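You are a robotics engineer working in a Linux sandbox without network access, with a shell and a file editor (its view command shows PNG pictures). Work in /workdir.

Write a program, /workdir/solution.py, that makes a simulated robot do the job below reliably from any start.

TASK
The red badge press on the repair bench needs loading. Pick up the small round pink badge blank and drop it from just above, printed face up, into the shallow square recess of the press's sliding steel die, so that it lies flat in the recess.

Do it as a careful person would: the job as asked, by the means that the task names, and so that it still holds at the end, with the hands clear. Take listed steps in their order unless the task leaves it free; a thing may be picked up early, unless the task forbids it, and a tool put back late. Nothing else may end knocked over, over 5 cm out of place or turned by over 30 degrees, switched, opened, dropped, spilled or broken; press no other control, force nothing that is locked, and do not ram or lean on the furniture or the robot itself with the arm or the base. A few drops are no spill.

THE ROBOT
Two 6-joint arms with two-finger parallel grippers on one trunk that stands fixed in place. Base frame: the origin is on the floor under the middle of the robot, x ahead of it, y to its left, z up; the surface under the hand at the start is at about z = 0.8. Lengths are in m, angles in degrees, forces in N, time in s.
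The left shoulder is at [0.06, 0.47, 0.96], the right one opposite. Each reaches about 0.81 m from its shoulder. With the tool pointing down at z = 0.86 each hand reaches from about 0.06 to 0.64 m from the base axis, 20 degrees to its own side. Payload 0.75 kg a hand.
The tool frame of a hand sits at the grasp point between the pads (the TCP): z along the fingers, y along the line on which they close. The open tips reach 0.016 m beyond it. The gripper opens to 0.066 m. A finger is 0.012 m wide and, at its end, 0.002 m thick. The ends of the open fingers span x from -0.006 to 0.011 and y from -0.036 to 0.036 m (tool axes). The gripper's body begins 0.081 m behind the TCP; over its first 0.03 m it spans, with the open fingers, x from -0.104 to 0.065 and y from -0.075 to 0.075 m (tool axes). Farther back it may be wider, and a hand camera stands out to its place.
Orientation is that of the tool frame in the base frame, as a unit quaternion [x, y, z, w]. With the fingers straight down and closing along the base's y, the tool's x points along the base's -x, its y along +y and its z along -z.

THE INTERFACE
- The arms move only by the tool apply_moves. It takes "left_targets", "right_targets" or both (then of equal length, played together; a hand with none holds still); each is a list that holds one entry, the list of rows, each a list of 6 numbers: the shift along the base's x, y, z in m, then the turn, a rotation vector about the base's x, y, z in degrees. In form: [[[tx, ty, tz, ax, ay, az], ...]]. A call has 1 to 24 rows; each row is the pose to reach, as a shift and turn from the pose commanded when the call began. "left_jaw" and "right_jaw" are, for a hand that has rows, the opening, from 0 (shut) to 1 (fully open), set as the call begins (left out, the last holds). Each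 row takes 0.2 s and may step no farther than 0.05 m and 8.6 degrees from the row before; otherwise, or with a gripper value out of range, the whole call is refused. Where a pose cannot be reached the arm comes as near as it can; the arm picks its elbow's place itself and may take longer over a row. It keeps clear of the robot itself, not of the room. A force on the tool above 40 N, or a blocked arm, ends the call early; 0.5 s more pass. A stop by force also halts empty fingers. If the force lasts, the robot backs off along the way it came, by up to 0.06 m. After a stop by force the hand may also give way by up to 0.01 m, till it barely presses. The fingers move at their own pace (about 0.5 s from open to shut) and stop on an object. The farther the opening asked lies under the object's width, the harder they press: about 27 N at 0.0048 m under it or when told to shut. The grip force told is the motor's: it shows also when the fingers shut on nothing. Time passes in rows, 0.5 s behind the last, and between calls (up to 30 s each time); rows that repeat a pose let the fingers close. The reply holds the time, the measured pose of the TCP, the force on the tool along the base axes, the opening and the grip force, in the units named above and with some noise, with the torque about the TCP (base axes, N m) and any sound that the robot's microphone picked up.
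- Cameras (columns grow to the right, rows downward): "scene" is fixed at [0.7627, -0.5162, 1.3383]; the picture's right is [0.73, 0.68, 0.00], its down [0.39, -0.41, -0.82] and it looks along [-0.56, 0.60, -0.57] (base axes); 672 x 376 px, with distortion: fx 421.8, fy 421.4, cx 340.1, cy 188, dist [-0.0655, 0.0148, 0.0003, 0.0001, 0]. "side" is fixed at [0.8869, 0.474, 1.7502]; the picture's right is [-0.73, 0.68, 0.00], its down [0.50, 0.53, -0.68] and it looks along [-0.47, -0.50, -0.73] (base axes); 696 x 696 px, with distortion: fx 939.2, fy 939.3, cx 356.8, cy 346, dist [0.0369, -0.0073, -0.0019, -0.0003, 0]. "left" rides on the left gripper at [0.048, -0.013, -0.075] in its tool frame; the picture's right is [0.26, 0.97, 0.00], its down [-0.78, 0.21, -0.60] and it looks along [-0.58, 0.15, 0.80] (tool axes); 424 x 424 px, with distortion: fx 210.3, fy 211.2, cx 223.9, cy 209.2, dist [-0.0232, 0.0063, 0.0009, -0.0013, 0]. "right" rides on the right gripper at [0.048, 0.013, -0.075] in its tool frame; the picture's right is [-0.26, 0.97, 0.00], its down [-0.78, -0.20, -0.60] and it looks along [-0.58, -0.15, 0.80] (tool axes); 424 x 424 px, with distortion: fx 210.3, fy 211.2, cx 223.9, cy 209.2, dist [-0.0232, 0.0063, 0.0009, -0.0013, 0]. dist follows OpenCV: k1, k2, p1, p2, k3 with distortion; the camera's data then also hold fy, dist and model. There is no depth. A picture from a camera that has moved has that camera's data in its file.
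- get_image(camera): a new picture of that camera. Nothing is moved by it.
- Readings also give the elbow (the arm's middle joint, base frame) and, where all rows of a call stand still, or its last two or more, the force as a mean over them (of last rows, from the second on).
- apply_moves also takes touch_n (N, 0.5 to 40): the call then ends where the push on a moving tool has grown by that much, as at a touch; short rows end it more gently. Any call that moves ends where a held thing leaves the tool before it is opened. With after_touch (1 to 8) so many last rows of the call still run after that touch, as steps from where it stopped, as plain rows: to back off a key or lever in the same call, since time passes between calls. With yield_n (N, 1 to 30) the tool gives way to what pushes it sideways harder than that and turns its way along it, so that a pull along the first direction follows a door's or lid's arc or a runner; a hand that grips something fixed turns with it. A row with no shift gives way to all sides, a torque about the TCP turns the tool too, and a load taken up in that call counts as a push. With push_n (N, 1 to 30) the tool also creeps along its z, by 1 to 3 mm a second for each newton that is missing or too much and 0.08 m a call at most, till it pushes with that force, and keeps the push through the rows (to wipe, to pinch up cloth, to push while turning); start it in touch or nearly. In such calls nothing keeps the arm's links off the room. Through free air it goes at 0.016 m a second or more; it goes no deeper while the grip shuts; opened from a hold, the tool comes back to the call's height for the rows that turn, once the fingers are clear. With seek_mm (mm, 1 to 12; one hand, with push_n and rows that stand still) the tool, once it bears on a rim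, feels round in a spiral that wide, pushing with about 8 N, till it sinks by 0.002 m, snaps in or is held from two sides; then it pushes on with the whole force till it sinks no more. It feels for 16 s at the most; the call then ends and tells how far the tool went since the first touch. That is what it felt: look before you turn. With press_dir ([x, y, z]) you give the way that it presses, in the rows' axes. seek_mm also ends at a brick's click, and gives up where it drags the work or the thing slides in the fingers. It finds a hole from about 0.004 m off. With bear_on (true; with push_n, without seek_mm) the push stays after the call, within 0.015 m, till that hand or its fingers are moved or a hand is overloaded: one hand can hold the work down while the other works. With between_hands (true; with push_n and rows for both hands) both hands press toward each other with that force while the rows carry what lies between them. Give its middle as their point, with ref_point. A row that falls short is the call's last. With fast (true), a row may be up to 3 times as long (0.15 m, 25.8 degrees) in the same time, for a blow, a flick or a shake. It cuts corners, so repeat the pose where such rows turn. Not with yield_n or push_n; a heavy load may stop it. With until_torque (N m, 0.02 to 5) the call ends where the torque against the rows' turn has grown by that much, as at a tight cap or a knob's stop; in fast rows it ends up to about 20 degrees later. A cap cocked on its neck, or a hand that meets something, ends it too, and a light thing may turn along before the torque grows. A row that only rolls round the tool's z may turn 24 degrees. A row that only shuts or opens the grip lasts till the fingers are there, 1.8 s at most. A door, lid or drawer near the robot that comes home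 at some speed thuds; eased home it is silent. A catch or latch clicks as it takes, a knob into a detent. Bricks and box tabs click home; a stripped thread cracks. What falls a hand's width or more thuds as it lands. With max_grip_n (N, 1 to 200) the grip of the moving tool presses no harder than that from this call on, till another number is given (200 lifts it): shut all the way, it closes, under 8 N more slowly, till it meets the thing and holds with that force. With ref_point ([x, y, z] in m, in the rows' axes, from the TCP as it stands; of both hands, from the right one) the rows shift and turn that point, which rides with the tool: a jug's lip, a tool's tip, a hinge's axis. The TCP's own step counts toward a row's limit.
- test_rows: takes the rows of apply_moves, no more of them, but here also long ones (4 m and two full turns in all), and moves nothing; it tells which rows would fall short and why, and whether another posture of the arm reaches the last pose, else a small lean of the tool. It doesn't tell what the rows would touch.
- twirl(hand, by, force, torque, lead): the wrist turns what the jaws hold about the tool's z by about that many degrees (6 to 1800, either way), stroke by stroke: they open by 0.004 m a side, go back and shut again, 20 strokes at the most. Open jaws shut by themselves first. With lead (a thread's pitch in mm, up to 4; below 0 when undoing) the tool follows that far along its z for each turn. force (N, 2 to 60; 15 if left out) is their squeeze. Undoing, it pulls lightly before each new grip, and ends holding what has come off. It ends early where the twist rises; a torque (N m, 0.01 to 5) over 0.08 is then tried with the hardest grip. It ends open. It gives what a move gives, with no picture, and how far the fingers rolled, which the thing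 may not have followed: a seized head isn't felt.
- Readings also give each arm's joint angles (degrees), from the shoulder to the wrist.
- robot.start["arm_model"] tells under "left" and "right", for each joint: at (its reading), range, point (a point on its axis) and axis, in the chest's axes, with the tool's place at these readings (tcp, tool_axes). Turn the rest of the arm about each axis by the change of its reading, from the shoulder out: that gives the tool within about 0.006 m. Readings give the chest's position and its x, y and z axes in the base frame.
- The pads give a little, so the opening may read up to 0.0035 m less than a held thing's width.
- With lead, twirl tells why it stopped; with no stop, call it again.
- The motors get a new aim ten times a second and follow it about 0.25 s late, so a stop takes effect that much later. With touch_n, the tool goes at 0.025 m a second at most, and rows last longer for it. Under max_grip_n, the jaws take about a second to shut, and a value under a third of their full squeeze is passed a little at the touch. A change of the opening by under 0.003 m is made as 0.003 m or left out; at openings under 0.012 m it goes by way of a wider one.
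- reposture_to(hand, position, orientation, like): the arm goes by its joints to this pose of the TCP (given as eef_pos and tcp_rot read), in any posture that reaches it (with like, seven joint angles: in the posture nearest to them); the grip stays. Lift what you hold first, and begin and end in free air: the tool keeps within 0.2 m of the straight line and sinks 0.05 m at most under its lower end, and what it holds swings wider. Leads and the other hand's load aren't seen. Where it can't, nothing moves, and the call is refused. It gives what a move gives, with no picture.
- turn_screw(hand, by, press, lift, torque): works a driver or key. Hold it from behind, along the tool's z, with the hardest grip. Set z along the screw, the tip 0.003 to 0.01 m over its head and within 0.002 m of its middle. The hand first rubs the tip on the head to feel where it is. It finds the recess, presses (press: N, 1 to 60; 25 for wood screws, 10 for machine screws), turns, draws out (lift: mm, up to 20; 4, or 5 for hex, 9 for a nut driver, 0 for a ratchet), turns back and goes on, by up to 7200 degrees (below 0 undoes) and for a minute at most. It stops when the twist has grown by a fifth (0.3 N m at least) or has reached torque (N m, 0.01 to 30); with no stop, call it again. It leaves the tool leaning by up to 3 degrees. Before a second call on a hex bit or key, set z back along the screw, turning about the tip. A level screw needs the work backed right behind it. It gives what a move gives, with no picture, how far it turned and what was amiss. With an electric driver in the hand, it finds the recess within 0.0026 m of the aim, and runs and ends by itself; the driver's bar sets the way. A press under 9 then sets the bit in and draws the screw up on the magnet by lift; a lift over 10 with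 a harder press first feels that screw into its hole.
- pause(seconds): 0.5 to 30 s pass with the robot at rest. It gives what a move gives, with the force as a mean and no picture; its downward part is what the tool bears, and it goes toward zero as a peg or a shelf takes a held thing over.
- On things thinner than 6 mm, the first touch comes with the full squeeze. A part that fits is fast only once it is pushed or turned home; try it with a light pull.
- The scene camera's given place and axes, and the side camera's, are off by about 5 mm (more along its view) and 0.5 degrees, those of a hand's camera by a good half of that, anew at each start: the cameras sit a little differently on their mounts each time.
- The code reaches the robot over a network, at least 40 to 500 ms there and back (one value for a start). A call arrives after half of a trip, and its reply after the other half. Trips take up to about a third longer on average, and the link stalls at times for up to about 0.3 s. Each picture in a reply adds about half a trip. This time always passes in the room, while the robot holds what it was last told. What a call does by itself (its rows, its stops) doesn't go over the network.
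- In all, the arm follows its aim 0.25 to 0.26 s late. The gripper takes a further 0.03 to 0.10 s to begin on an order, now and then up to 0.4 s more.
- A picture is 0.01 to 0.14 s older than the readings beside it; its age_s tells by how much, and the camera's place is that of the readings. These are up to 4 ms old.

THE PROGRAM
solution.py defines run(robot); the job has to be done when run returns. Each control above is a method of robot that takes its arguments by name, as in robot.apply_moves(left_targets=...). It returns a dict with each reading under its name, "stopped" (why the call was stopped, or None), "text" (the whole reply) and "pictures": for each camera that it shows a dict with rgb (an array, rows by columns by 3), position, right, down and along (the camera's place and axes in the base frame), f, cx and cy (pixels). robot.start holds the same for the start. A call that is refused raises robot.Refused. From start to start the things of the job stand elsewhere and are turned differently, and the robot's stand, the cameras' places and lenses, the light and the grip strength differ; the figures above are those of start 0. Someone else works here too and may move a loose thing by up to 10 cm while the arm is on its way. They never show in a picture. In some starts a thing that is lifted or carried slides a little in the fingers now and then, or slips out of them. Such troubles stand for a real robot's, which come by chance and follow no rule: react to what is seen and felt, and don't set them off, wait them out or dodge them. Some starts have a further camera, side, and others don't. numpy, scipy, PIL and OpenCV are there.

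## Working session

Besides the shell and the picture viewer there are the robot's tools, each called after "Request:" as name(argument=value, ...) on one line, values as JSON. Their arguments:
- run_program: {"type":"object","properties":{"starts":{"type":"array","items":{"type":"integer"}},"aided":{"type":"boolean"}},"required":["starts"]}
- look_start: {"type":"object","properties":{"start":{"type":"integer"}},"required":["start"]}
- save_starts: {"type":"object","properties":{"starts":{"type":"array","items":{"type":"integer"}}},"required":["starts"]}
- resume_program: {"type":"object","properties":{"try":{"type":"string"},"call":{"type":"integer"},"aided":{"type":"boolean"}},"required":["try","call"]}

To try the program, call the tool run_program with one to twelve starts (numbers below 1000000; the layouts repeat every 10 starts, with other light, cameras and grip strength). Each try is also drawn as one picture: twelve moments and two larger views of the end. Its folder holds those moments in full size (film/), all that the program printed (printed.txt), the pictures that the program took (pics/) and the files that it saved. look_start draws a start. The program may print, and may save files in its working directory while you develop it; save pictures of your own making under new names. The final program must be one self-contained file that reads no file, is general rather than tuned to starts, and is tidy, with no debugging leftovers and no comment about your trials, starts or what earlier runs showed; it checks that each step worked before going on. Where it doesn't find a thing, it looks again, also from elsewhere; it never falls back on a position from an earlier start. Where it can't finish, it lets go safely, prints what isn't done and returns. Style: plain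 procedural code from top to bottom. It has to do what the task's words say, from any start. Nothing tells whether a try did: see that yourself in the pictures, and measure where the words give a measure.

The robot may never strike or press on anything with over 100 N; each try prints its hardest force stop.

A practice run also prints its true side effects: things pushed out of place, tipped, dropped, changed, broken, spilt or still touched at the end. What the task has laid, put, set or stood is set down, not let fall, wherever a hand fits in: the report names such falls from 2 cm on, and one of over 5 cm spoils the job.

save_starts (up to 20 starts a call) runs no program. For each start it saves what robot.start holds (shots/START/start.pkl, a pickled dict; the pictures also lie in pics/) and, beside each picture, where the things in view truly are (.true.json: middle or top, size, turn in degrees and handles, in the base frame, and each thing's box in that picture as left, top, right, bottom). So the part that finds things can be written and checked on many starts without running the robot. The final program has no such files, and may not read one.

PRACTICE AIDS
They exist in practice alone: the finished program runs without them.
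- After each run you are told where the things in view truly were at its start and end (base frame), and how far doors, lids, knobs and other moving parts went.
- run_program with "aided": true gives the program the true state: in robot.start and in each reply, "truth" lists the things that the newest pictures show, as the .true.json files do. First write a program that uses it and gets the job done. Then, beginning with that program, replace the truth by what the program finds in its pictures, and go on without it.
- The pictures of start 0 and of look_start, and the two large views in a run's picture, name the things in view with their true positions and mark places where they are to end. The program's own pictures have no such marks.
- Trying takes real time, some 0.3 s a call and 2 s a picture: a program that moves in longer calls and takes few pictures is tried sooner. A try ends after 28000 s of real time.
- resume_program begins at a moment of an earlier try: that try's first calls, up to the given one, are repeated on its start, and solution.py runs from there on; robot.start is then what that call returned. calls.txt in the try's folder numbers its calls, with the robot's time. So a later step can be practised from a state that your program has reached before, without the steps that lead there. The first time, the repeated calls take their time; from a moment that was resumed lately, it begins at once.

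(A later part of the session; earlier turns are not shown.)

View /workdir/m_a.png

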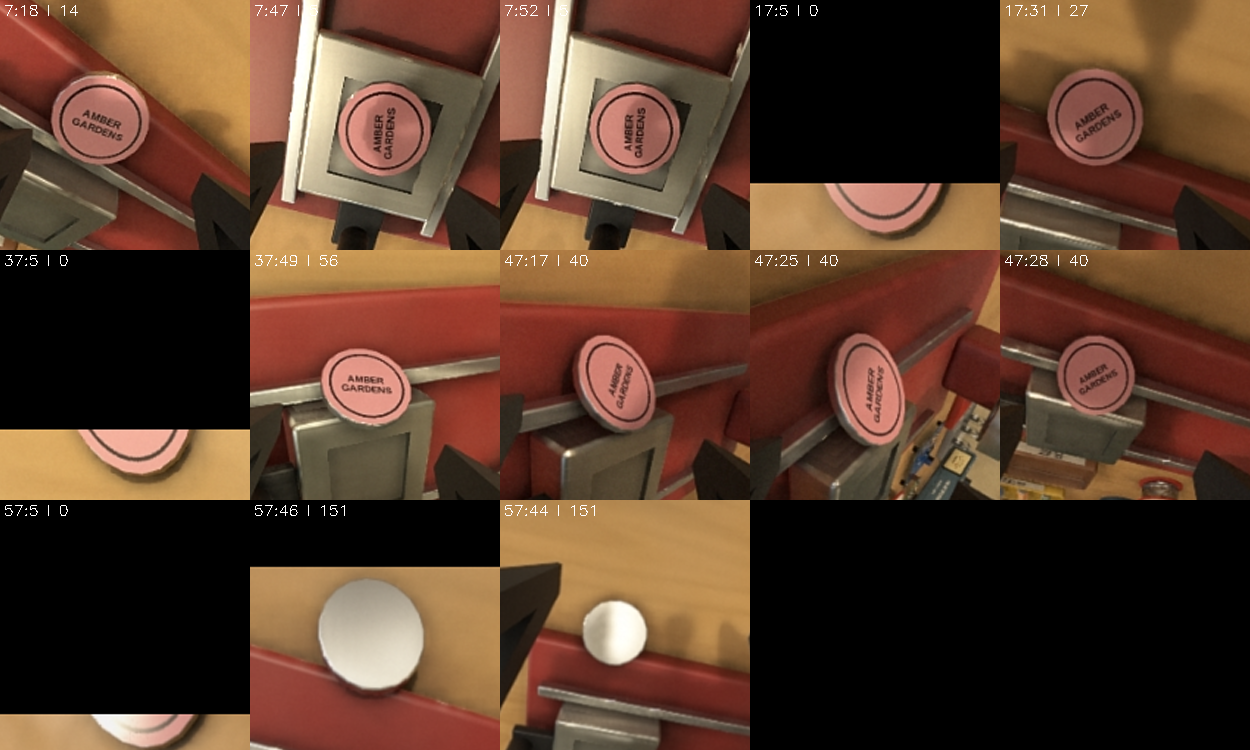

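```bash
cd /workdir && ls && wc -l src/*.py && cat src/a_head.py src/b_vision.py
```

```text
an1.py
an2.py
an3.py
an4.py
an5.py
an6.py
build.py
exp
falls.py
held.py
m_a.png
m_b.png
mkfall.py
pics
rep.py
runs
shots
solution.py
src
src_bak1
start0
t10.py
t2.py
t3.py
t4.py
t5.py
t6.py
t7.py
t8.py
t9.py
t_vis.py
util.py
vis0.py
  164 src/a_head.py
  284 src/b_vision.py
  165 src/c_arms.py
  379 src/d_job.py
   62 src/z_dev.py
 1054 total
"""Drop the pink badge blank, printed face up, into the recess of the press's die.

The left hand loads the die.  A blank beyond its reach is first brought over by
the right hand.  The arms' readings are too coarse for the fit, so each grip and
the drop are steered by the hand's camera, which sees fingers, blank and die in
one picture.  Poses are 4 x 4 matrices in the base frame as that hand reads it.
"""
import cv2
import numpy as np
from scipy.ndimage import gaussian_filter1d
from scipy.spatial.transform import Rotation

BENCH_Z = 0.8
FIXED_CAMERAS = ("scene", "side")

# The blank.  Its frame is in the middle of the printed face, z out of that face.
BLANK_RADIUS = 0.0193
BLANK_THICKNESS = 0.004
RING_RADIUS = 0.01574

# The press.  Its frame is in the middle of the die's top, y toward the ram, z up.
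DIE_HEIGHT = 0.04
DIE_HALF = 0.0334
RECESS_HALF = 0.0206
RECESS_DEPTH = 0.003
PLATE_Z = -0.0227
RAIL_Z = -0.0157
PRESS_BOXES = np.array([
    [[-0.075, -0.06, -DIE_HEIGHT], [0.075, 0.22, PLATE_Z]],             # base plate
    [[-0.044, -0.05, PLATE_Z], [-0.036, 0.15, RAIL_Z]],                 # near rail
    [[0.036, -0.05, PLATE_Z], [0.044, 0.15, RAIL_Z]],                   # far rail
    [[-DIE_HALF, -DIE_HALF, PLATE_Z], [DIE_HALF, DIE_HALF, 0.0]],       # die
    [[-0.013, -0.066, PLATE_Z], [0.013, -DIE_HALF, -0.004]],            # its tab
    [[-0.009, -0.064, PLATE_Z], [0.009, -0.046, 0.024]],                # its knob
    [[-0.025, 0.09, 0.02], [0.025, 0.16, 0.15]],                        # ram
    [[-0.025, 0.155, PLATE_Z], [0.025, 0.215, 0.155]],                  # column
    *np.linspace([[-0.008, 0.17, 0.136], [0.008, 0.194, 0.164]],        # lever, in steps
                 [[-0.008, 0.038, 0.326], [0.008, 0.062, 0.354]], 10),
    [[-0.058, 0.035, 0.325], [0.058, 0.065, 0.355]]])                   # its handle

# The fingers, in the tool frame.  A tip is an edge along x.
TIP_Z = 0.016
TIP_NEAR_X = 0.0086
TIP_FAR_X = -0.0009
FULL_OPENING = 0.066

# The rest of the hand, as balls (x, y, z, radius) in the tool frame.
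HAND_BALLS = np.vstack([
    np.linspace([-0.017, -0.058, -0.097, 0.02], [-0.017, 0.058, -0.097, 0.02], 9),    # the fingers' rail
    np.linspace([0.017, -0.058, -0.097, 0.02], [0.017, 0.058, -0.097, 0.02], 9),
    np.linspace([-0.08, 0, -0.108, 0.03], [0.042, 0, -0.09, 0.03], 9),                # camera mounts
    np.linspace([0, 0, -0.115, 0.035], [0, 0, -0.2, 0.035], 6)])                      # wrist

# The arms.  Joint angles and the slack that friction gives them are in degrees.
MOVING_JOINTS = (0, 1, 3, 4, 5, 6)
JOINT_SLACK = np.array([0.17, 1.2, 0.3, 0.15, 0.2, 0.15])
FINE_SLACK = np.array([0.1, 0, 0.17, 0, 0.11, 0])
SHOULDER_SWAY = np.array([0, 0.3, 0, 0, 0, 0])
WRIST_BEHIND_TCP = 0.2
WRIST_REACH = 0.592
LINK_LENGTH = 0.303
FOREARM_RADIUS = 0.03

# The moves.  Empty hands travel above the die's knob and below the lever's handle.
CLEAR_Z = 0.88
TRAVEL_Z = 0.9
LANE_X = -0.105
ENTRY_X = -0.062
HOVER_HEIGHT = 0.04
CARRY_HEIGHT = 0.02
ENTRY_GAP = 0.011
DROP_GAP = 0.003
PICK_OPENING = 0.056

UP = np.array([0.0, 0.0, 1.0])


class Unfinished(Exception):
    """The job cannot go on; the message tells why."""


class Setback(Exception):
    """A step went wrong and may be tried anew; the message tells what happened."""


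# ---------------------------------------------------------------- geometry

def frame(position=(0, 0, 0), axes=np.eye(3)):
    pose = np.eye(4)
    pose[:3, :3], pose[:3, 3] = axes, position
    return pose


def turn(degrees):
    """Rotation matrix of a rotation vector in degrees."""
    return Rotation.from_rotvec(degrees, degrees=True).as_matrix()


def turn_between(start, end):
    """Rotation vector in degrees, base axes, that takes one pose's axes to the other's."""
    return Rotation.from_matrix(end[:3, :3] @ start[:3, :3].T).as_rotvec(degrees=True)


def from_frame(pose, points):
    return np.asarray(points) @ pose[:3, :3].T + pose[:3, 3]


def into_frame(pose, points):
    return (np.asarray(points) - pose[:3, 3]) @ pose[:3, :3]


def level_axes(normal):
    """The base's axes, tipped so that z lies along the normal."""
    return Rotation.align_vectors([normal], [UP])[0].as_matrix()


def squared_up(rows):
    """The rotation matrix whose columns are nearest to these three axes."""
    return Rotation.from_matrix(np.transpose(rows)).as_matrix()


def heading_of(pose):
    return np.degrees(np.arctan2(pose[1, 0], pose[0, 0]))


def upright(pose, pivot):
    """The pose, tipped about the pivot until its z is up."""
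    back = level_axes(pose[:3, 2]).T
    return frame(pivot + back @ (pose[:3, 3] - pivot), back @ pose[:3, :3])


def at_height(pose, z):
    return frame([*pose[:2, 3], z], pose[:3, :3])


def through(poses, stride, degrees):
    """Steps from the first pose through the others, none longer than the stride or the degrees."""
    steps = []
    for start, end in zip(poses, poses[1:]):
        shift, rotation = end[:3, 3] - start[:3, 3], turn_between(start, end)
        count = 1 + int(max(np.linalg.norm(shift) / stride, np.linalg.norm(rotation) / degrees))
        steps += [frame(start[:3, 3] + part * shift, turn(part * rotation) @ start[:3, :3])
                  for part in np.arange(1, count + 1) / count]
    return steps


def angle_between(a, b):
    return np.degrees(np.arctan2(np.linalg.norm(np.cross(a, b)), np.dot(a, b)))


def tool_axes(heading, lean=0.0):
    """Fingers down, their tips leaning out toward the heading (degrees from x)."""
    return turn([0, 0, heading]) @ turn([0, -lean, 0]) @ np.diag([-1.0, 1.0, -1.0])


def circle(radius, count, z=0.0):
    angles = np.arange(count) * 2 * np.pi / count
    return np.c_[radius * np.cos(angles), radius * np.sin(angles), np.full(count, z)]


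def lattice(xs, ys, zs):
    return np.stack(np.meshgrid(xs, ys, zs, indexing="ij"), -1).reshape(-1, 3)


# ---------------------------------------------------------------- pictures

def make_view(picture):
    """A picture with its camera's pose and lens, its rosiness and what hides the scene in it."""
    rgb = picture["rgb"].astype(np.float32)
    logs = np.log(cv2.GaussianBlur(rgb, (0, 0), 0.8) + 4)
    return {
        "rgb": rgb,
        # About 0 for wood and steel, 0.3 for the blank and 0.8 for the press's paint.
        "rosy": (logs[..., 0] - 1.6 * logs[..., 1] + 0.6 * logs[..., 2]) * (logs[..., 0] > np.log(45)),
        "hidden": np.zeros(rgb.shape[:2], np.uint8),
        "pose": frame(picture["position"], squared_up([picture["right"], picture["down"], picture["along"]])),
        "lens": np.array([[picture["f"], 0, picture["cx"]],
                          [0, picture.get("fy", picture["f"]), picture["cy"]], [0, 0, 1]]),
        "dist": np.array(picture.get("dist", np.zeros(5)), float)}


def to_pixels(view, points):
    """Where points show in the picture; far off it if they are behind or beside the camera."""
    q = into_frame(view["pose"], points)
    depth = np.maximum(q[..., 2], 1e-3)
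    x, y = np.clip(q[..., 0] / depth, -1.8, 1.8), np.clip(q[..., 1] / depth, -1.8, 1.8)
    k1, k2, p1, p2, k3 = view["dist"]
    r2 = x * x + y * y
    gain = 1 + r2 * (k1 + r2 * (k2 + r2 * k3))
    bent = np.stack([x * gain + 2 * p1 * x * y + p2 * (r2 + 2 * x * x),
                     y * gain + p1 * (r2 + 2 * y * y) + 2 * p2 * x * y], -1)
    return bent * np.diag(view["lens"])[:2] + view["lens"][:2, 2]


def to_plane(view, pixels, z):
    """Where the rays through these pixels meet the level plane at height z."""
    flat = cv2.undistortPoints(np.asarray(pixels, float).reshape(-1, 1, 2), view["lens"], view["dist"])
    rays = np.c_[flat.reshape(-1, 2), np.ones(len(flat))] @ view["pose"][:3, :3].T
    eye = view["pose"][:3, 3]
    return eye + rays * (z - eye[2]) / np.minimum(rays[:, 2:], -1e-3)


def values_at(image, pixels, outside):
    u, v = np.rint(pixels[..., 0]).astype(int), np.rint(pixels[..., 1]).astype(int)
    height, width = image.shape[:2]
    inside = (u >= 0) & (u < width) & (v >= 0) & (v < height)
    return np.where(inside, image[v * inside, u * inside], outside)


def hide(view, polygon):
    corners = [np.rint(polygon).astype(np.int32)]
    cv2.fillPoly(view["hidden"], corners, 1)
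    cv2.polylines(view["hidden"], corners, True, 1, 7)


def find_edges(view, points, tangents, mixes, span, dark_line):
    """Look for an edge within span pixels across each point of an outline.

    An edge is a rise in the point's mix of R, G and B toward the right of the
    tangent, or a dark line.  Gives the places found, the directions searched
    and each edge's strength, which is 0 where none was seen.
    """
    centres = to_pixels(view, points)
    along = to_pixels(view, points + 1e-4 * tangents) - centres
    along /= np.linalg.norm(along, axis=1, keepdims=True) + 1e-12
    across = np.c_[-along[:, 1], along[:, 0]]
    steps, beside = np.arange(-span - 3, span + 3.01, 0.25), np.arange(-2.0, 2.1)
    grid = (centres[:, None, None] + steps[:, None, None] * across[:, None, None]
            + beside[:, None] * along[:, None, None]).reshape(len(points), -1, 2)
    colours = cv2.remap(view["rgb"], grid.astype(np.float32), None, cv2.INTER_CUBIC)
    profile = np.einsum("nsbc,nc->ns", colours.reshape(len(points), -1, len(beside), 3), mixes) / len(beside)
    order = 2 if dark_line else 1
    response = gaussian_filter1d(profile, 3.6, axis=1, order=order, mode="nearest") * 4 ** order
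    before, peak, after = response[:, :-2], response[:, 1:-1], response[:, 2:]
    is_peak = (peak >= before) & (peak > after) & (abs(steps[1:-1]) <= span)
    strength = np.maximum(peak, 0) * is_peak
    best = np.arange(len(points)), np.argmax(strength * np.exp(-0.5 * (steps[1:-1] / span) ** 2), axis=1)
    bend = np.minimum(before[best] - 2 * peak[best] + after[best], -1e-9)
    offsets = steps[1:-1][best[1]] + 0.125 * np.clip((before[best] - after[best]) / bend, -1, 1)
    found = centres + offsets[:, None] * across
    return found, across, strength[best] * (values_at(view["hidden"], found, 1) == 0)


def fit_outline(view, outline, start, spread, spans, faintest, dark_line=False):
    """Move a thing from its start pose until its outline lies on the picture's edges.

    outline(eye) gives points, tangents and colour mixes in the thing's frame.
    spread is the doubt in the start: shifts in m, then turns in degrees.
    Gives the pose, and for each point whether it was in sight and by how many pixels it misses.
    """
    def posed(change):
        change = change * spread
        return start @ frame(change[:3], turn(change[3:]))

    change = np.zeros(6)
    for span in spans:
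        pose = posed(change)
        points, tangents, mixes = outline(into_frame(pose, view["pose"][:3, 3]))
        found, across, strength = find_edges(view, from_frame(pose, points), tangents @ pose[:3, :3].T,
                                             mixes, span, dark_line)
        seen = strength > faintest
        noise = max(0.3, span / 6)

        def misses(trial):
            return ((to_pixels(view, from_frame(posed(trial), points)) - found) * across).sum(1)

        slopes = np.array([misses(change + 0.01 * step) - misses(change) for step in np.eye(6)]).T / 0.01
        for widening in (3, 2, 1, 1, 1, 1):
            miss = misses(change)
            weights = seen / ((widening * noise) ** 2 + miss ** 2)
            change = change - np.linalg.solve(slopes.T * weights @ slopes + np.eye(6),
                                              slopes.T * weights @ miss + change)
    pose = posed(change)
    in_sight = values_at(view["hidden"], to_pixels(view, from_frame(pose, points)), 1) == 0
    return pose, in_sight, np.where(seen, abs(misses(change)), np.inf)


# ---------------------------------------------------------------- the fingers

def finger_edges(side, opening, rise):
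    """Points on a finger's near outer edge and on its far inner edge, so far above the tip."""
    rise = np.asarray(rise, float)
    near = np.c_[TIP_NEAR_X + 0.208 * rise, side * (opening / 2 + 0.0026 + 0.407 * rise), TIP_Z - rise]
    far = np.c_[TIP_FAR_X - 0.354 * rise, side * (opening / 2 + 0.095 * rise), TIP_Z - rise]
    return near, far


def finger_outline(opening):
    points, tangents = [], []
    for side in (-1, 1):
        near, far = finger_edges(side, opening, np.arange(0.003, 0.028, 0.002))
        tip = lattice(np.linspace(TIP_FAR_X, TIP_NEAR_X, 7)[2:5], side * opening / 2, TIP_Z)
        for edge in (near[::-1], tip[::-1], far):
            points.append(edge)
            tangents.append(np.tile(side * (edge[-1] - edge[0]), (len(edge), 1)))
    points = np.vstack(points)
    return points, np.vstack(tangents), np.tile([1.0, 0, 0], (len(points), 1))


def hide_fingers(view, tool, opening):
    for side in (-1, 1):
        near, far = (to_pixels(view, from_frame(tool, edge)) for edge in finger_edges(side, opening, [0, 0.03]))
        inner = to_pixels(view, from_frame(tool, [TIP_NEAR_X, side * opening / 2, TIP_Z]))
        hide(view, [near[0] + 20 * (near[1] - near[0]), near[0], inner, far[0], far[0] + 20 * (far[1] - far[0])])


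# ---------------------------------------------------------------- the blank

def spot_blanks(view):
    """Pink patches that could be the blank, likeliest first, as (doubt, level pose of the face)."""
    pink = ((view["rosy"] > 0.14) & (view["rosy"] < 0.58) & (view["hidden"] == 0)).astype(np.uint8)
    pink = cv2.morphologyEx(pink, cv2.MORPH_OPEN, np.ones((3, 3)))
    pink = cv2.morphologyEx(pink, cv2.MORPH_CLOSE, np.ones((3, 3)))
    pink = cv2.morphologyEx(pink, cv2.MORPH_OPEN, cv2.getStructuringElement(cv2.MORPH_ELLIPSE, (7, 7)))
    eye, face_z = view["pose"][:3, 3], BENCH_Z + BLANK_THICKNESS
    spots = []
    for contour in cv2.findContours(pink, cv2.RETR_EXTERNAL, cv2.CHAIN_APPROX_NONE)[0]:
        rim = to_plane(view, contour, face_z)[:, :2].astype(np.float32) * 1000
        centre, radius = cv2.minEnclosingCircle(rim)
        fill = cv2.contourArea(rim) / (np.pi * radius ** 2 + 1e-9)
        centre, size = np.r_[np.array(centre) / 1000, face_z], radius / 1000 / BLANK_RADIUS
        if not (0.6 < size < 1.9 and fill > 0.3 and 0.15 < centre[0] < 0.8 and abs(centre[1]) < 0.6):
            continue
        inside = np.zeros_like(pink)
        cv2.drawContours(inside, [contour], 0, 1, -1)
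        red, green, blue = np.median(view["rgb"][inside > 0], axis=0) + 4
        doubt = 1 - fill + abs(np.log(size)) + 3 * max(0, np.log(green / blue) - 0.15) + (green < 55)
        if eye[2] - face_z < 0.17:
            centre = eye + (centre - eye) / size     # from close by, the size tells the distance
        spots.append((doubt, frame(centre)))
    return sorted(spots, key=lambda spot: spot[0])


def ring_outline(eye):
    points = circle(RING_RADIUS, 40)
    return points, np.cross(UP, points), np.tile([0.6, 0.3, 0.1], (len(points), 1))


def fit_blank(view, start, tilt_doubt):
    """The blank's pose from its printed ring in a hand's picture, or None if it isn't near the start."""
    spread = np.array([0.006, 0.006, 0.008, tilt_doubt, tilt_doubt, 0])
    depth = max(into_frame(view["pose"], start[:3, 3])[2], 0.05)
    widest = np.clip(0.003 * view["lens"][0, 0] / depth, 2, 6)
    pose, in_sight, misses = fit_outline(view, ring_outline, start, spread,
                                         np.linspace(widest, 1.5, 6), 1.0, dark_line=True)
    if np.mean(misses < 0.35) < max(0.55, 0.88 * in_sight.mean()):
        return None
    face = to_pixels(view, from_frame(pose, circle(0.0135, len(in_sight))[in_sight]))
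    red, green, blue = (np.median(values_at(view["rgb"][..., channel], face, 0)) + 4 for channel in range(3))
    if not (1.15 < red / green < 1.8 and green / blue < 1.3):
        return None
    return frame(pose[:3, 3], level_axes(pose[:3, 2]))


def see_blank(view, expected=None):
    """The blank's pose in a hand's picture: where it is expected, or else anywhere; or None."""
    starts = [] if expected is None else [(expected, 8.0)]
    for _, spot in spot_blanks(view)[:3]:
        starts.append((spot, 8.0))
        starts += [(frame(spot[:3, 3] + shift), 8.0) for shift in circle(0.004, 6)]
        starts += [(spot @ frame(axes=turn(tilt)), 12.0) for tilt in circle(25.0, 6)]
    for start, tilt_doubt in starts:
        pose = fit_blank(view, start, tilt_doubt)
        if pose is not None:
            return fit_blank(view, pose, tilt_doubt)
    return None


def hide_blank(view, blank):
    rims = np.vstack([circle(BLANK_RADIUS, 24), circle(BLANK_RADIUS, 24, -BLANK_THICKNESS)])
    hide(view, cv2.convexHull(to_pixels(view, from_frame(blank, rims)).astype(np.float32))[:, 0])


# ---------------------------------------------------------------- the press

def spot_press(views, middle, half_range, step, headings):
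    """The level pose that best puts red on the base plate and none on the die or round the plate."""
    long, short = np.linspace(-0.05, 0.2, 12), np.linspace(-0.06, 0.06, 6)
    plate = np.vstack([lattice([-0.066, -0.054, 0.066], long, PLATE_Z),
                       lattice([-0.02, 0, 0.02], [0.05, 0.07, 0.09], PLATE_Z)])
    die = lattice(np.linspace(-0.028, 0.028, 4), np.linspace(-0.028, 0.028, 4), 0)
    bench = np.vstack([lattice([-0.088, 0.088], long, -0.032), lattice(short, [-0.072, -0.085], -0.032)])
    points = np.vstack([plate, die, bench])
    weights = np.concatenate([np.full(len(part), share / len(part))
                              for part, share in ((plate, 0.5), (die, -0.25), (bench, -0.25))])
    shifts = np.arange(-half_range, half_range + 1e-9, step)
    places = lattice(middle[0] + shifts, middle[1] + shifts, BENCH_Z + DIE_HEIGHT)
    scores = np.zeros((len(headings), len(places)))
    for view in views:
        redness = np.clip((view["rosy"] - 0.16) / 0.1, -1, 1) * (view["rosy"] != 0) * (view["hidden"] == 0)
        for row, heading in enumerate(headings):
            pixels = to_pixels(view, places[:, None] + points @ turn([0, 0, heading]).T)
            scores[row] += values_at(redness, pixels, 0) @ weights
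    row, column = np.unravel_index(np.argmax(scores), scores.shape)
    return frame(places[column], turn([0, 0, headings[row]])), scores[row, column] / len(views)


def press_outline(eye):
    """The press's straight edges as seen from the eye; the die's own edges come first."""
    green, steel, grey = [0, 1, 0], [1, -1, 0], [0.3, 0.5, 0.2]
    dark = [0, -1, 0]
    edges = [  # axis, side, place, top, foot, rounding, from, to, points, colour mix that rises outward
        (0, -1, -RECESS_HALF, 0, 0, 0, -0.017, 0.017, 12, grey),
        (1, -1, -RECESS_HALF, 0, 0, 0, -0.018, 0.016, 14, grey),
        (1, 1, RECESS_HALF, 0, 0, 0, -0.018, 0.016, 14, grey),
        (1, 1, DIE_HALF, 0, PLATE_Z, 0.0016, -0.027, 0.02, 12, steel),
        (1, -1, -DIE_HALF, 0, PLATE_Z, 0.0016, -0.028, -0.016, 4, dark),
        (0, 1, DIE_HALF, 0, PLATE_Z, 0.0016, -0.025, 0.025, 8, steel),
        (0, -1, -0.0437, RAIL_Z, RAIL_Z, 0, -0.045, 0.13, 24, dark),
        (0, 1, -0.0364, RAIL_Z, RAIL_Z, 0, -0.045, 0.13, 24, dark),
        (0, 1, 0.0437, RAIL_Z, RAIL_Z, 0, 0.05, 0.1, 6, dark),
        (0, -1, -0.075, PLATE_Z, -DIE_HEIGHT, 0.006, -0.05, 0.14, 24, green),
        (0, 1, 0.075, PLATE_Z, -DIE_HEIGHT, 0.006, -0.05, 0.08, 16, green),
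        (1, -1, -0.0599, PLATE_Z, -DIE_HEIGHT, 0.006, -0.066, -0.025, 7, green)]
    points, tangents, mixes = [], [], []
    for axis, side, place, top, foot, rounding, first, last, count, mix in edges:
        z = top - rounding if side * eye[axis] < side * place else foot + rounding
        sight = np.array([side * (eye[axis] - place) + rounding, eye[2] - z])
        sight /= np.linalg.norm(sight)
        edge = np.zeros((count, 3))
        edge[:, axis] = place + side * rounding * (sight[1] - 1)
        edge[:, 1 - axis] = np.linspace(first, last, count)
        edge[:, 2] = z - rounding * sight[0]
        points.append(edge)
        tangents.append(np.tile(np.cross(UP, side * np.eye(3)[axis]), (count, 1)))
        mixes.append(np.tile(mix, (count, 1)))
    return np.vstack(points), np.vstack(tangents), np.vstack(mixes).astype(float)


def fit_press(view, start, spans=(5, 3, 2, 2)):
    """The press's pose from its edges in a hand's picture, or None if they don't fit."""
    spread = np.array([0.005, 0.005, 0.005, 3, 3, 3])
    pose, in_sight, misses = fit_outline(view, press_outline, start, spread, spans, 1.5)
    tangents = press_outline(UP)[1]
    for direction in (0, 1):
        these = abs(tangents[:, direction]) > 0.5
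        if np.sum(misses[these] < 0.7) < max(8, 0.5 * in_sight[these].sum()):
            return None
    return pose


def see_press(view, expected):
    """The press's pose in a hand's picture, searched for round a rough guess; or None."""
    rough = spot_press([view], expected[:3, 3], 0.039, 0.003, heading_of(expected) + np.arange(-12, 13, 3))[0]
    pose = fit_press(view, rough, (14, 10, 7, 5, 3, 2))
    return None if pose is None else fit_press(view, pose)
```

```bash
cd /workdir && cat src/c_arms.py
```

```text
# ---------------------------------------------------------------- the arms

def forward(hand, angles):
    """The tool's pose at these joint angles, and its shift and turn for a degree of each joint."""
    model, chain, axes, points = hand["model"], hand["chest"], [], []
    for joint, angle in zip(MOVING_JOINTS, angles):
        axis, point = np.array(model["axis"][joint]), np.array(model["point"][joint])
        axes.append(chain[:3, :3] @ axis)
        points.append(from_frame(chain, point))
        rotation = turn(axis * (angle - model["at"][joint]))
        chain = chain @ frame(point - rotation @ point, rotation)
    tool = chain @ frame(model["tcp"], squared_up(model["tool_axes"]))
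    return tool, np.vstack([np.radians(np.cross(axes, tool[:3, 3] - points)).T, np.transpose(axes)])


def inverse(hand, pose, angles):
    """The joint angles for a tool pose, found from angles near them."""
    for _ in range(40):
        tool, jacobian = forward(hand, angles)
        change = np.linalg.solve(jacobian, np.r_[pose[:3, 3] - tool[:3, 3], turn_between(tool, pose)])
        if abs(change).max() < 1e-3:
            return angles
        angles = angles + change * min(1, 10 / abs(change).max())
    raise Setback(f"a pose is beyond the {hand['name']} arm's reach")


def take_readings(hand, reply):
    name = hand["name"]
    hand["pose"] = frame(reply[name + "_eef_pos"], Rotation.from_quat(reply[name + "_tcp_rot"]).as_matrix())
    hand["angles"] = inverse(hand, hand["pose"], np.take(reply[name + "_joint angles"], MOVING_JOINTS))
    hand["opening"] = reply[name + "_gripper_width"]


def place_camera(hand, view):
    """Correct where the camera sits on the hand, by the fingers' outline in its picture."""
    tool, in_sight, misses = fit_outline(view, lambda eye: finger_outline(hand["opening"]), hand["pose"],
                                         np.array([0.004, 0.004, 0.004, 0, 0, 0]), (16, 12, 8, 5, 3, 2, 2), 8)
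    if np.mean(misses < 0.7) > 0.55:
        hand["mount"] = np.linalg.inv(tool) @ view["pose"]
        view["pose"] = hand["pose"] @ hand["mount"]


def make_hand(start, name):
    model = start["arm_model"][name]
    hand = {"name": name, "model": model, "sag": np.zeros(6), "slack": JOINT_SLACK, "held": None,
            "chest": frame(start["chest position"], squared_up(start["chest axes"]))}
    hand["shoulder"] = from_frame(hand["chest"], model["point"][1])
    take_readings(hand, start)
    hand["aim"] = hand["pose"]
    hand["mount"] = np.linalg.inv(hand["pose"]) @ make_view(start["pictures"][name])["pose"]
    return hand


def hand_view(hand, picture, at_fingers):
    view = make_view(picture)
    view["pose"] = hand["pose"] @ hand["mount"]
    if at_fingers:
        place_camera(hand, view)
    hide_fingers(view, hand["pose"], hand["opening"])
    dev_view(hand, view)  # dev
    return view


def look(robot, hand, at_fingers=False):
    return hand_view(hand, robot.get_image(camera=hand["name"])["pictures"][hand["name"]], at_fingers)


def send(robot, hand, aims, opening=None):
    """Give the arm these aims one after the other, and the fingers an opening."""
    poses = through([hand["aim"], *aims], 0.04, 7.0)
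    for first in range(0, len(poses), 24):
        origin, batch = hand["aim"], poses[first:first + 24]
        rows = [np.r_[pose[:3, 3] - origin[:3, 3], turn_between(origin, pose)].tolist() for pose in batch]
        orders = {hand["name"] + "_targets": [rows]}
        if opening is not None and first == 0:
            orders[hand["name"] + "_jaw"] = min(1.0, opening / FULL_OPENING)
        reply = robot.apply_moves(**orders)
        hand["aim"] = batch[-1]
        take_readings(hand, reply)
        if reply["stopped"]:
            hand["aim"] = forward(hand, hand["angles"] + hand["sag"])[0]
            raise Setback(f"the {hand['name']} arm stopped: {reply['stopped']}")


def follow(robot, hand, path, opening=None, touching=False):
    """Take the joints along a path, each aimed ahead by its slack, and learn from what it misses."""
    drives = np.clip(np.diff([hand["angles"], *path], axis=0) / 0.04, -1, 1)
    aims = list(path + hand["sag"] + hand["slack"] * drives)
    aims += [aims[-1], aims[-1], path[-1] + hand["sag"]]
    send(robot, hand, [forward(hand, aim)[0] for aim in aims], opening)
    miss = np.clip(path[-1] - hand["angles"], -1.7, 1.7)
    dev('follow', hand['name'], len(path), 'at', hand['pose'][:3, 3] * 1e3, 'miss', (forward(hand, path[-1])[0] - hand['pose'])[:3, 3] * 1e3, 'q', miss, 'drv', drives[-1], 'sag', hand['sag'], 'slk', hand['slack'])  # dev
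    if not touching:
        hand["sag"] = hand["sag"] + 0.65 * miss
        hand["slack"] = np.clip(hand["slack"] + 0.35 * miss * drives[-1], 0.5 * JOINT_SLACK, 1.8 * JOINT_SLACK)


def travel(robot, hand, waypoints, stride=0.02, opening=None, touching=False):
    corners = [hand["pose"]]
    for pose in waypoints:
        if not np.allclose(pose, corners[-1], atol=1e-6) or len(waypoints) == 1:
            corners.append(pose)
    path = [hand["angles"]]
    for pose in through(corners, stride, 4.0):
        path.append(inverse(hand, pose, path[-1]))
    follow(robot, hand, np.array(path[1:]), opening, touching)


def steer(robot, hand, goal):
    """Move toward a goal near by; where that will do, without the shoulder, which sticks the most."""
    shift = goal[:3, 3] - hand["pose"][:3, 3]
    levers = forward(hand, hand["angles"])[1][:3]
    joints = [0, 2, 4] if abs(shift[2]) > 0.001 else [0, 4]     # waist, elbow and wrist pitch
    change = np.zeros(6)
    change[joints] = np.linalg.solve(levers[:len(joints), joints], shift[:len(joints)])
    askew = turn_between(forward(hand, hand["angles"] + change)[0], goal)
    if np.linalg.norm(shift) > 0.015 or np.linalg.norm(askew[:2]) > 2.5:
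        travel(robot, hand, [goal], stride=0.008)
        return
    change *= abs(change) * np.linalg.norm(levers, axis=0) > 0.0002
    middle = hand["angles"] + hand["sag"] + 0.7 * change
    ahead = middle + FINE_SLACK * np.sign(change)
    # The shoulder's aim sways within its slack, so that the robot takes each aim as a new one.
    aims = [ahead + SHOULDER_SWAY, ahead - SHOULDER_SWAY, ahead + SHOULDER_SWAY, middle, middle]
    send(robot, hand, [forward(hand, aim)[0] for aim in aims])
    hand["sag"] = middle - hand["angles"]


def rise(robot, hand, z):
    if hand["pose"][2, 3] < z - 0.005:
        travel(robot, hand, [at_height(hand["pose"], z)], stride=0.006)


def set_fingers(robot, hand, opening):
    send(robot, hand, [hand["aim"]] * 4, opening)


def within_reach(hand, pose):
    return np.linalg.norm(from_frame(pose, [0, 0, -WRIST_BEHIND_TCP]) - hand["shoulder"]) < WRIST_REACH


def forearm_balls(hand, pose):
    wrist = from_frame(pose, [0, 0, -WRIST_BEHIND_TCP])
    span = wrist - hand["shoulder"]
    upward = np.cross(span, np.cross(UP, span))
    bulge = np.sqrt(max(0.0, LINK_LENGTH ** 2 - span @ span / 4))
    elbow = wrist - span / 2 + bulge * upward / np.linalg.norm(upward)
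    return np.linspace([*wrist, FOREARM_RADIUS], [*elbow, FOREARM_RADIUS], 20)


def clearances(hand, poses, opening, press, floor_z=BENCH_Z):
    """How near the hand and forearm come, in each pose, to parts of the press that stand above floor_z."""
    points = []
    for side in (-1, 1):
        near, far = finger_edges(side, opening, 0.096 * np.linspace(0, 1, 14) ** 1.5)
        points += [near, far, np.c_[far[:, 0], near[:, 1:]], np.c_[near[:, 0], far[:, 1:]]]
    parts = np.vstack([np.pad(np.vstack(points), ((0, 0), (0, 1))), HAND_BALLS])
    boxes = PRESS_BOXES[press[2, 3] + PRESS_BOXES[:, 1, 2] > floor_z]
    nearest = []
    for pose in poses:
        balls = np.vstack([np.c_[from_frame(pose, parts[:, :3]), parts[:, 3]], forearm_balls(hand, pose)])
        local = into_frame(press, balls[:, :3])[:, None]
        distances = np.linalg.norm(local - np.clip(local, boxes[:, 0], boxes[:, 1]), axis=2)
        nearest.append((distances - balls[:, 3:]).min())
    return np.array(nearest)
```

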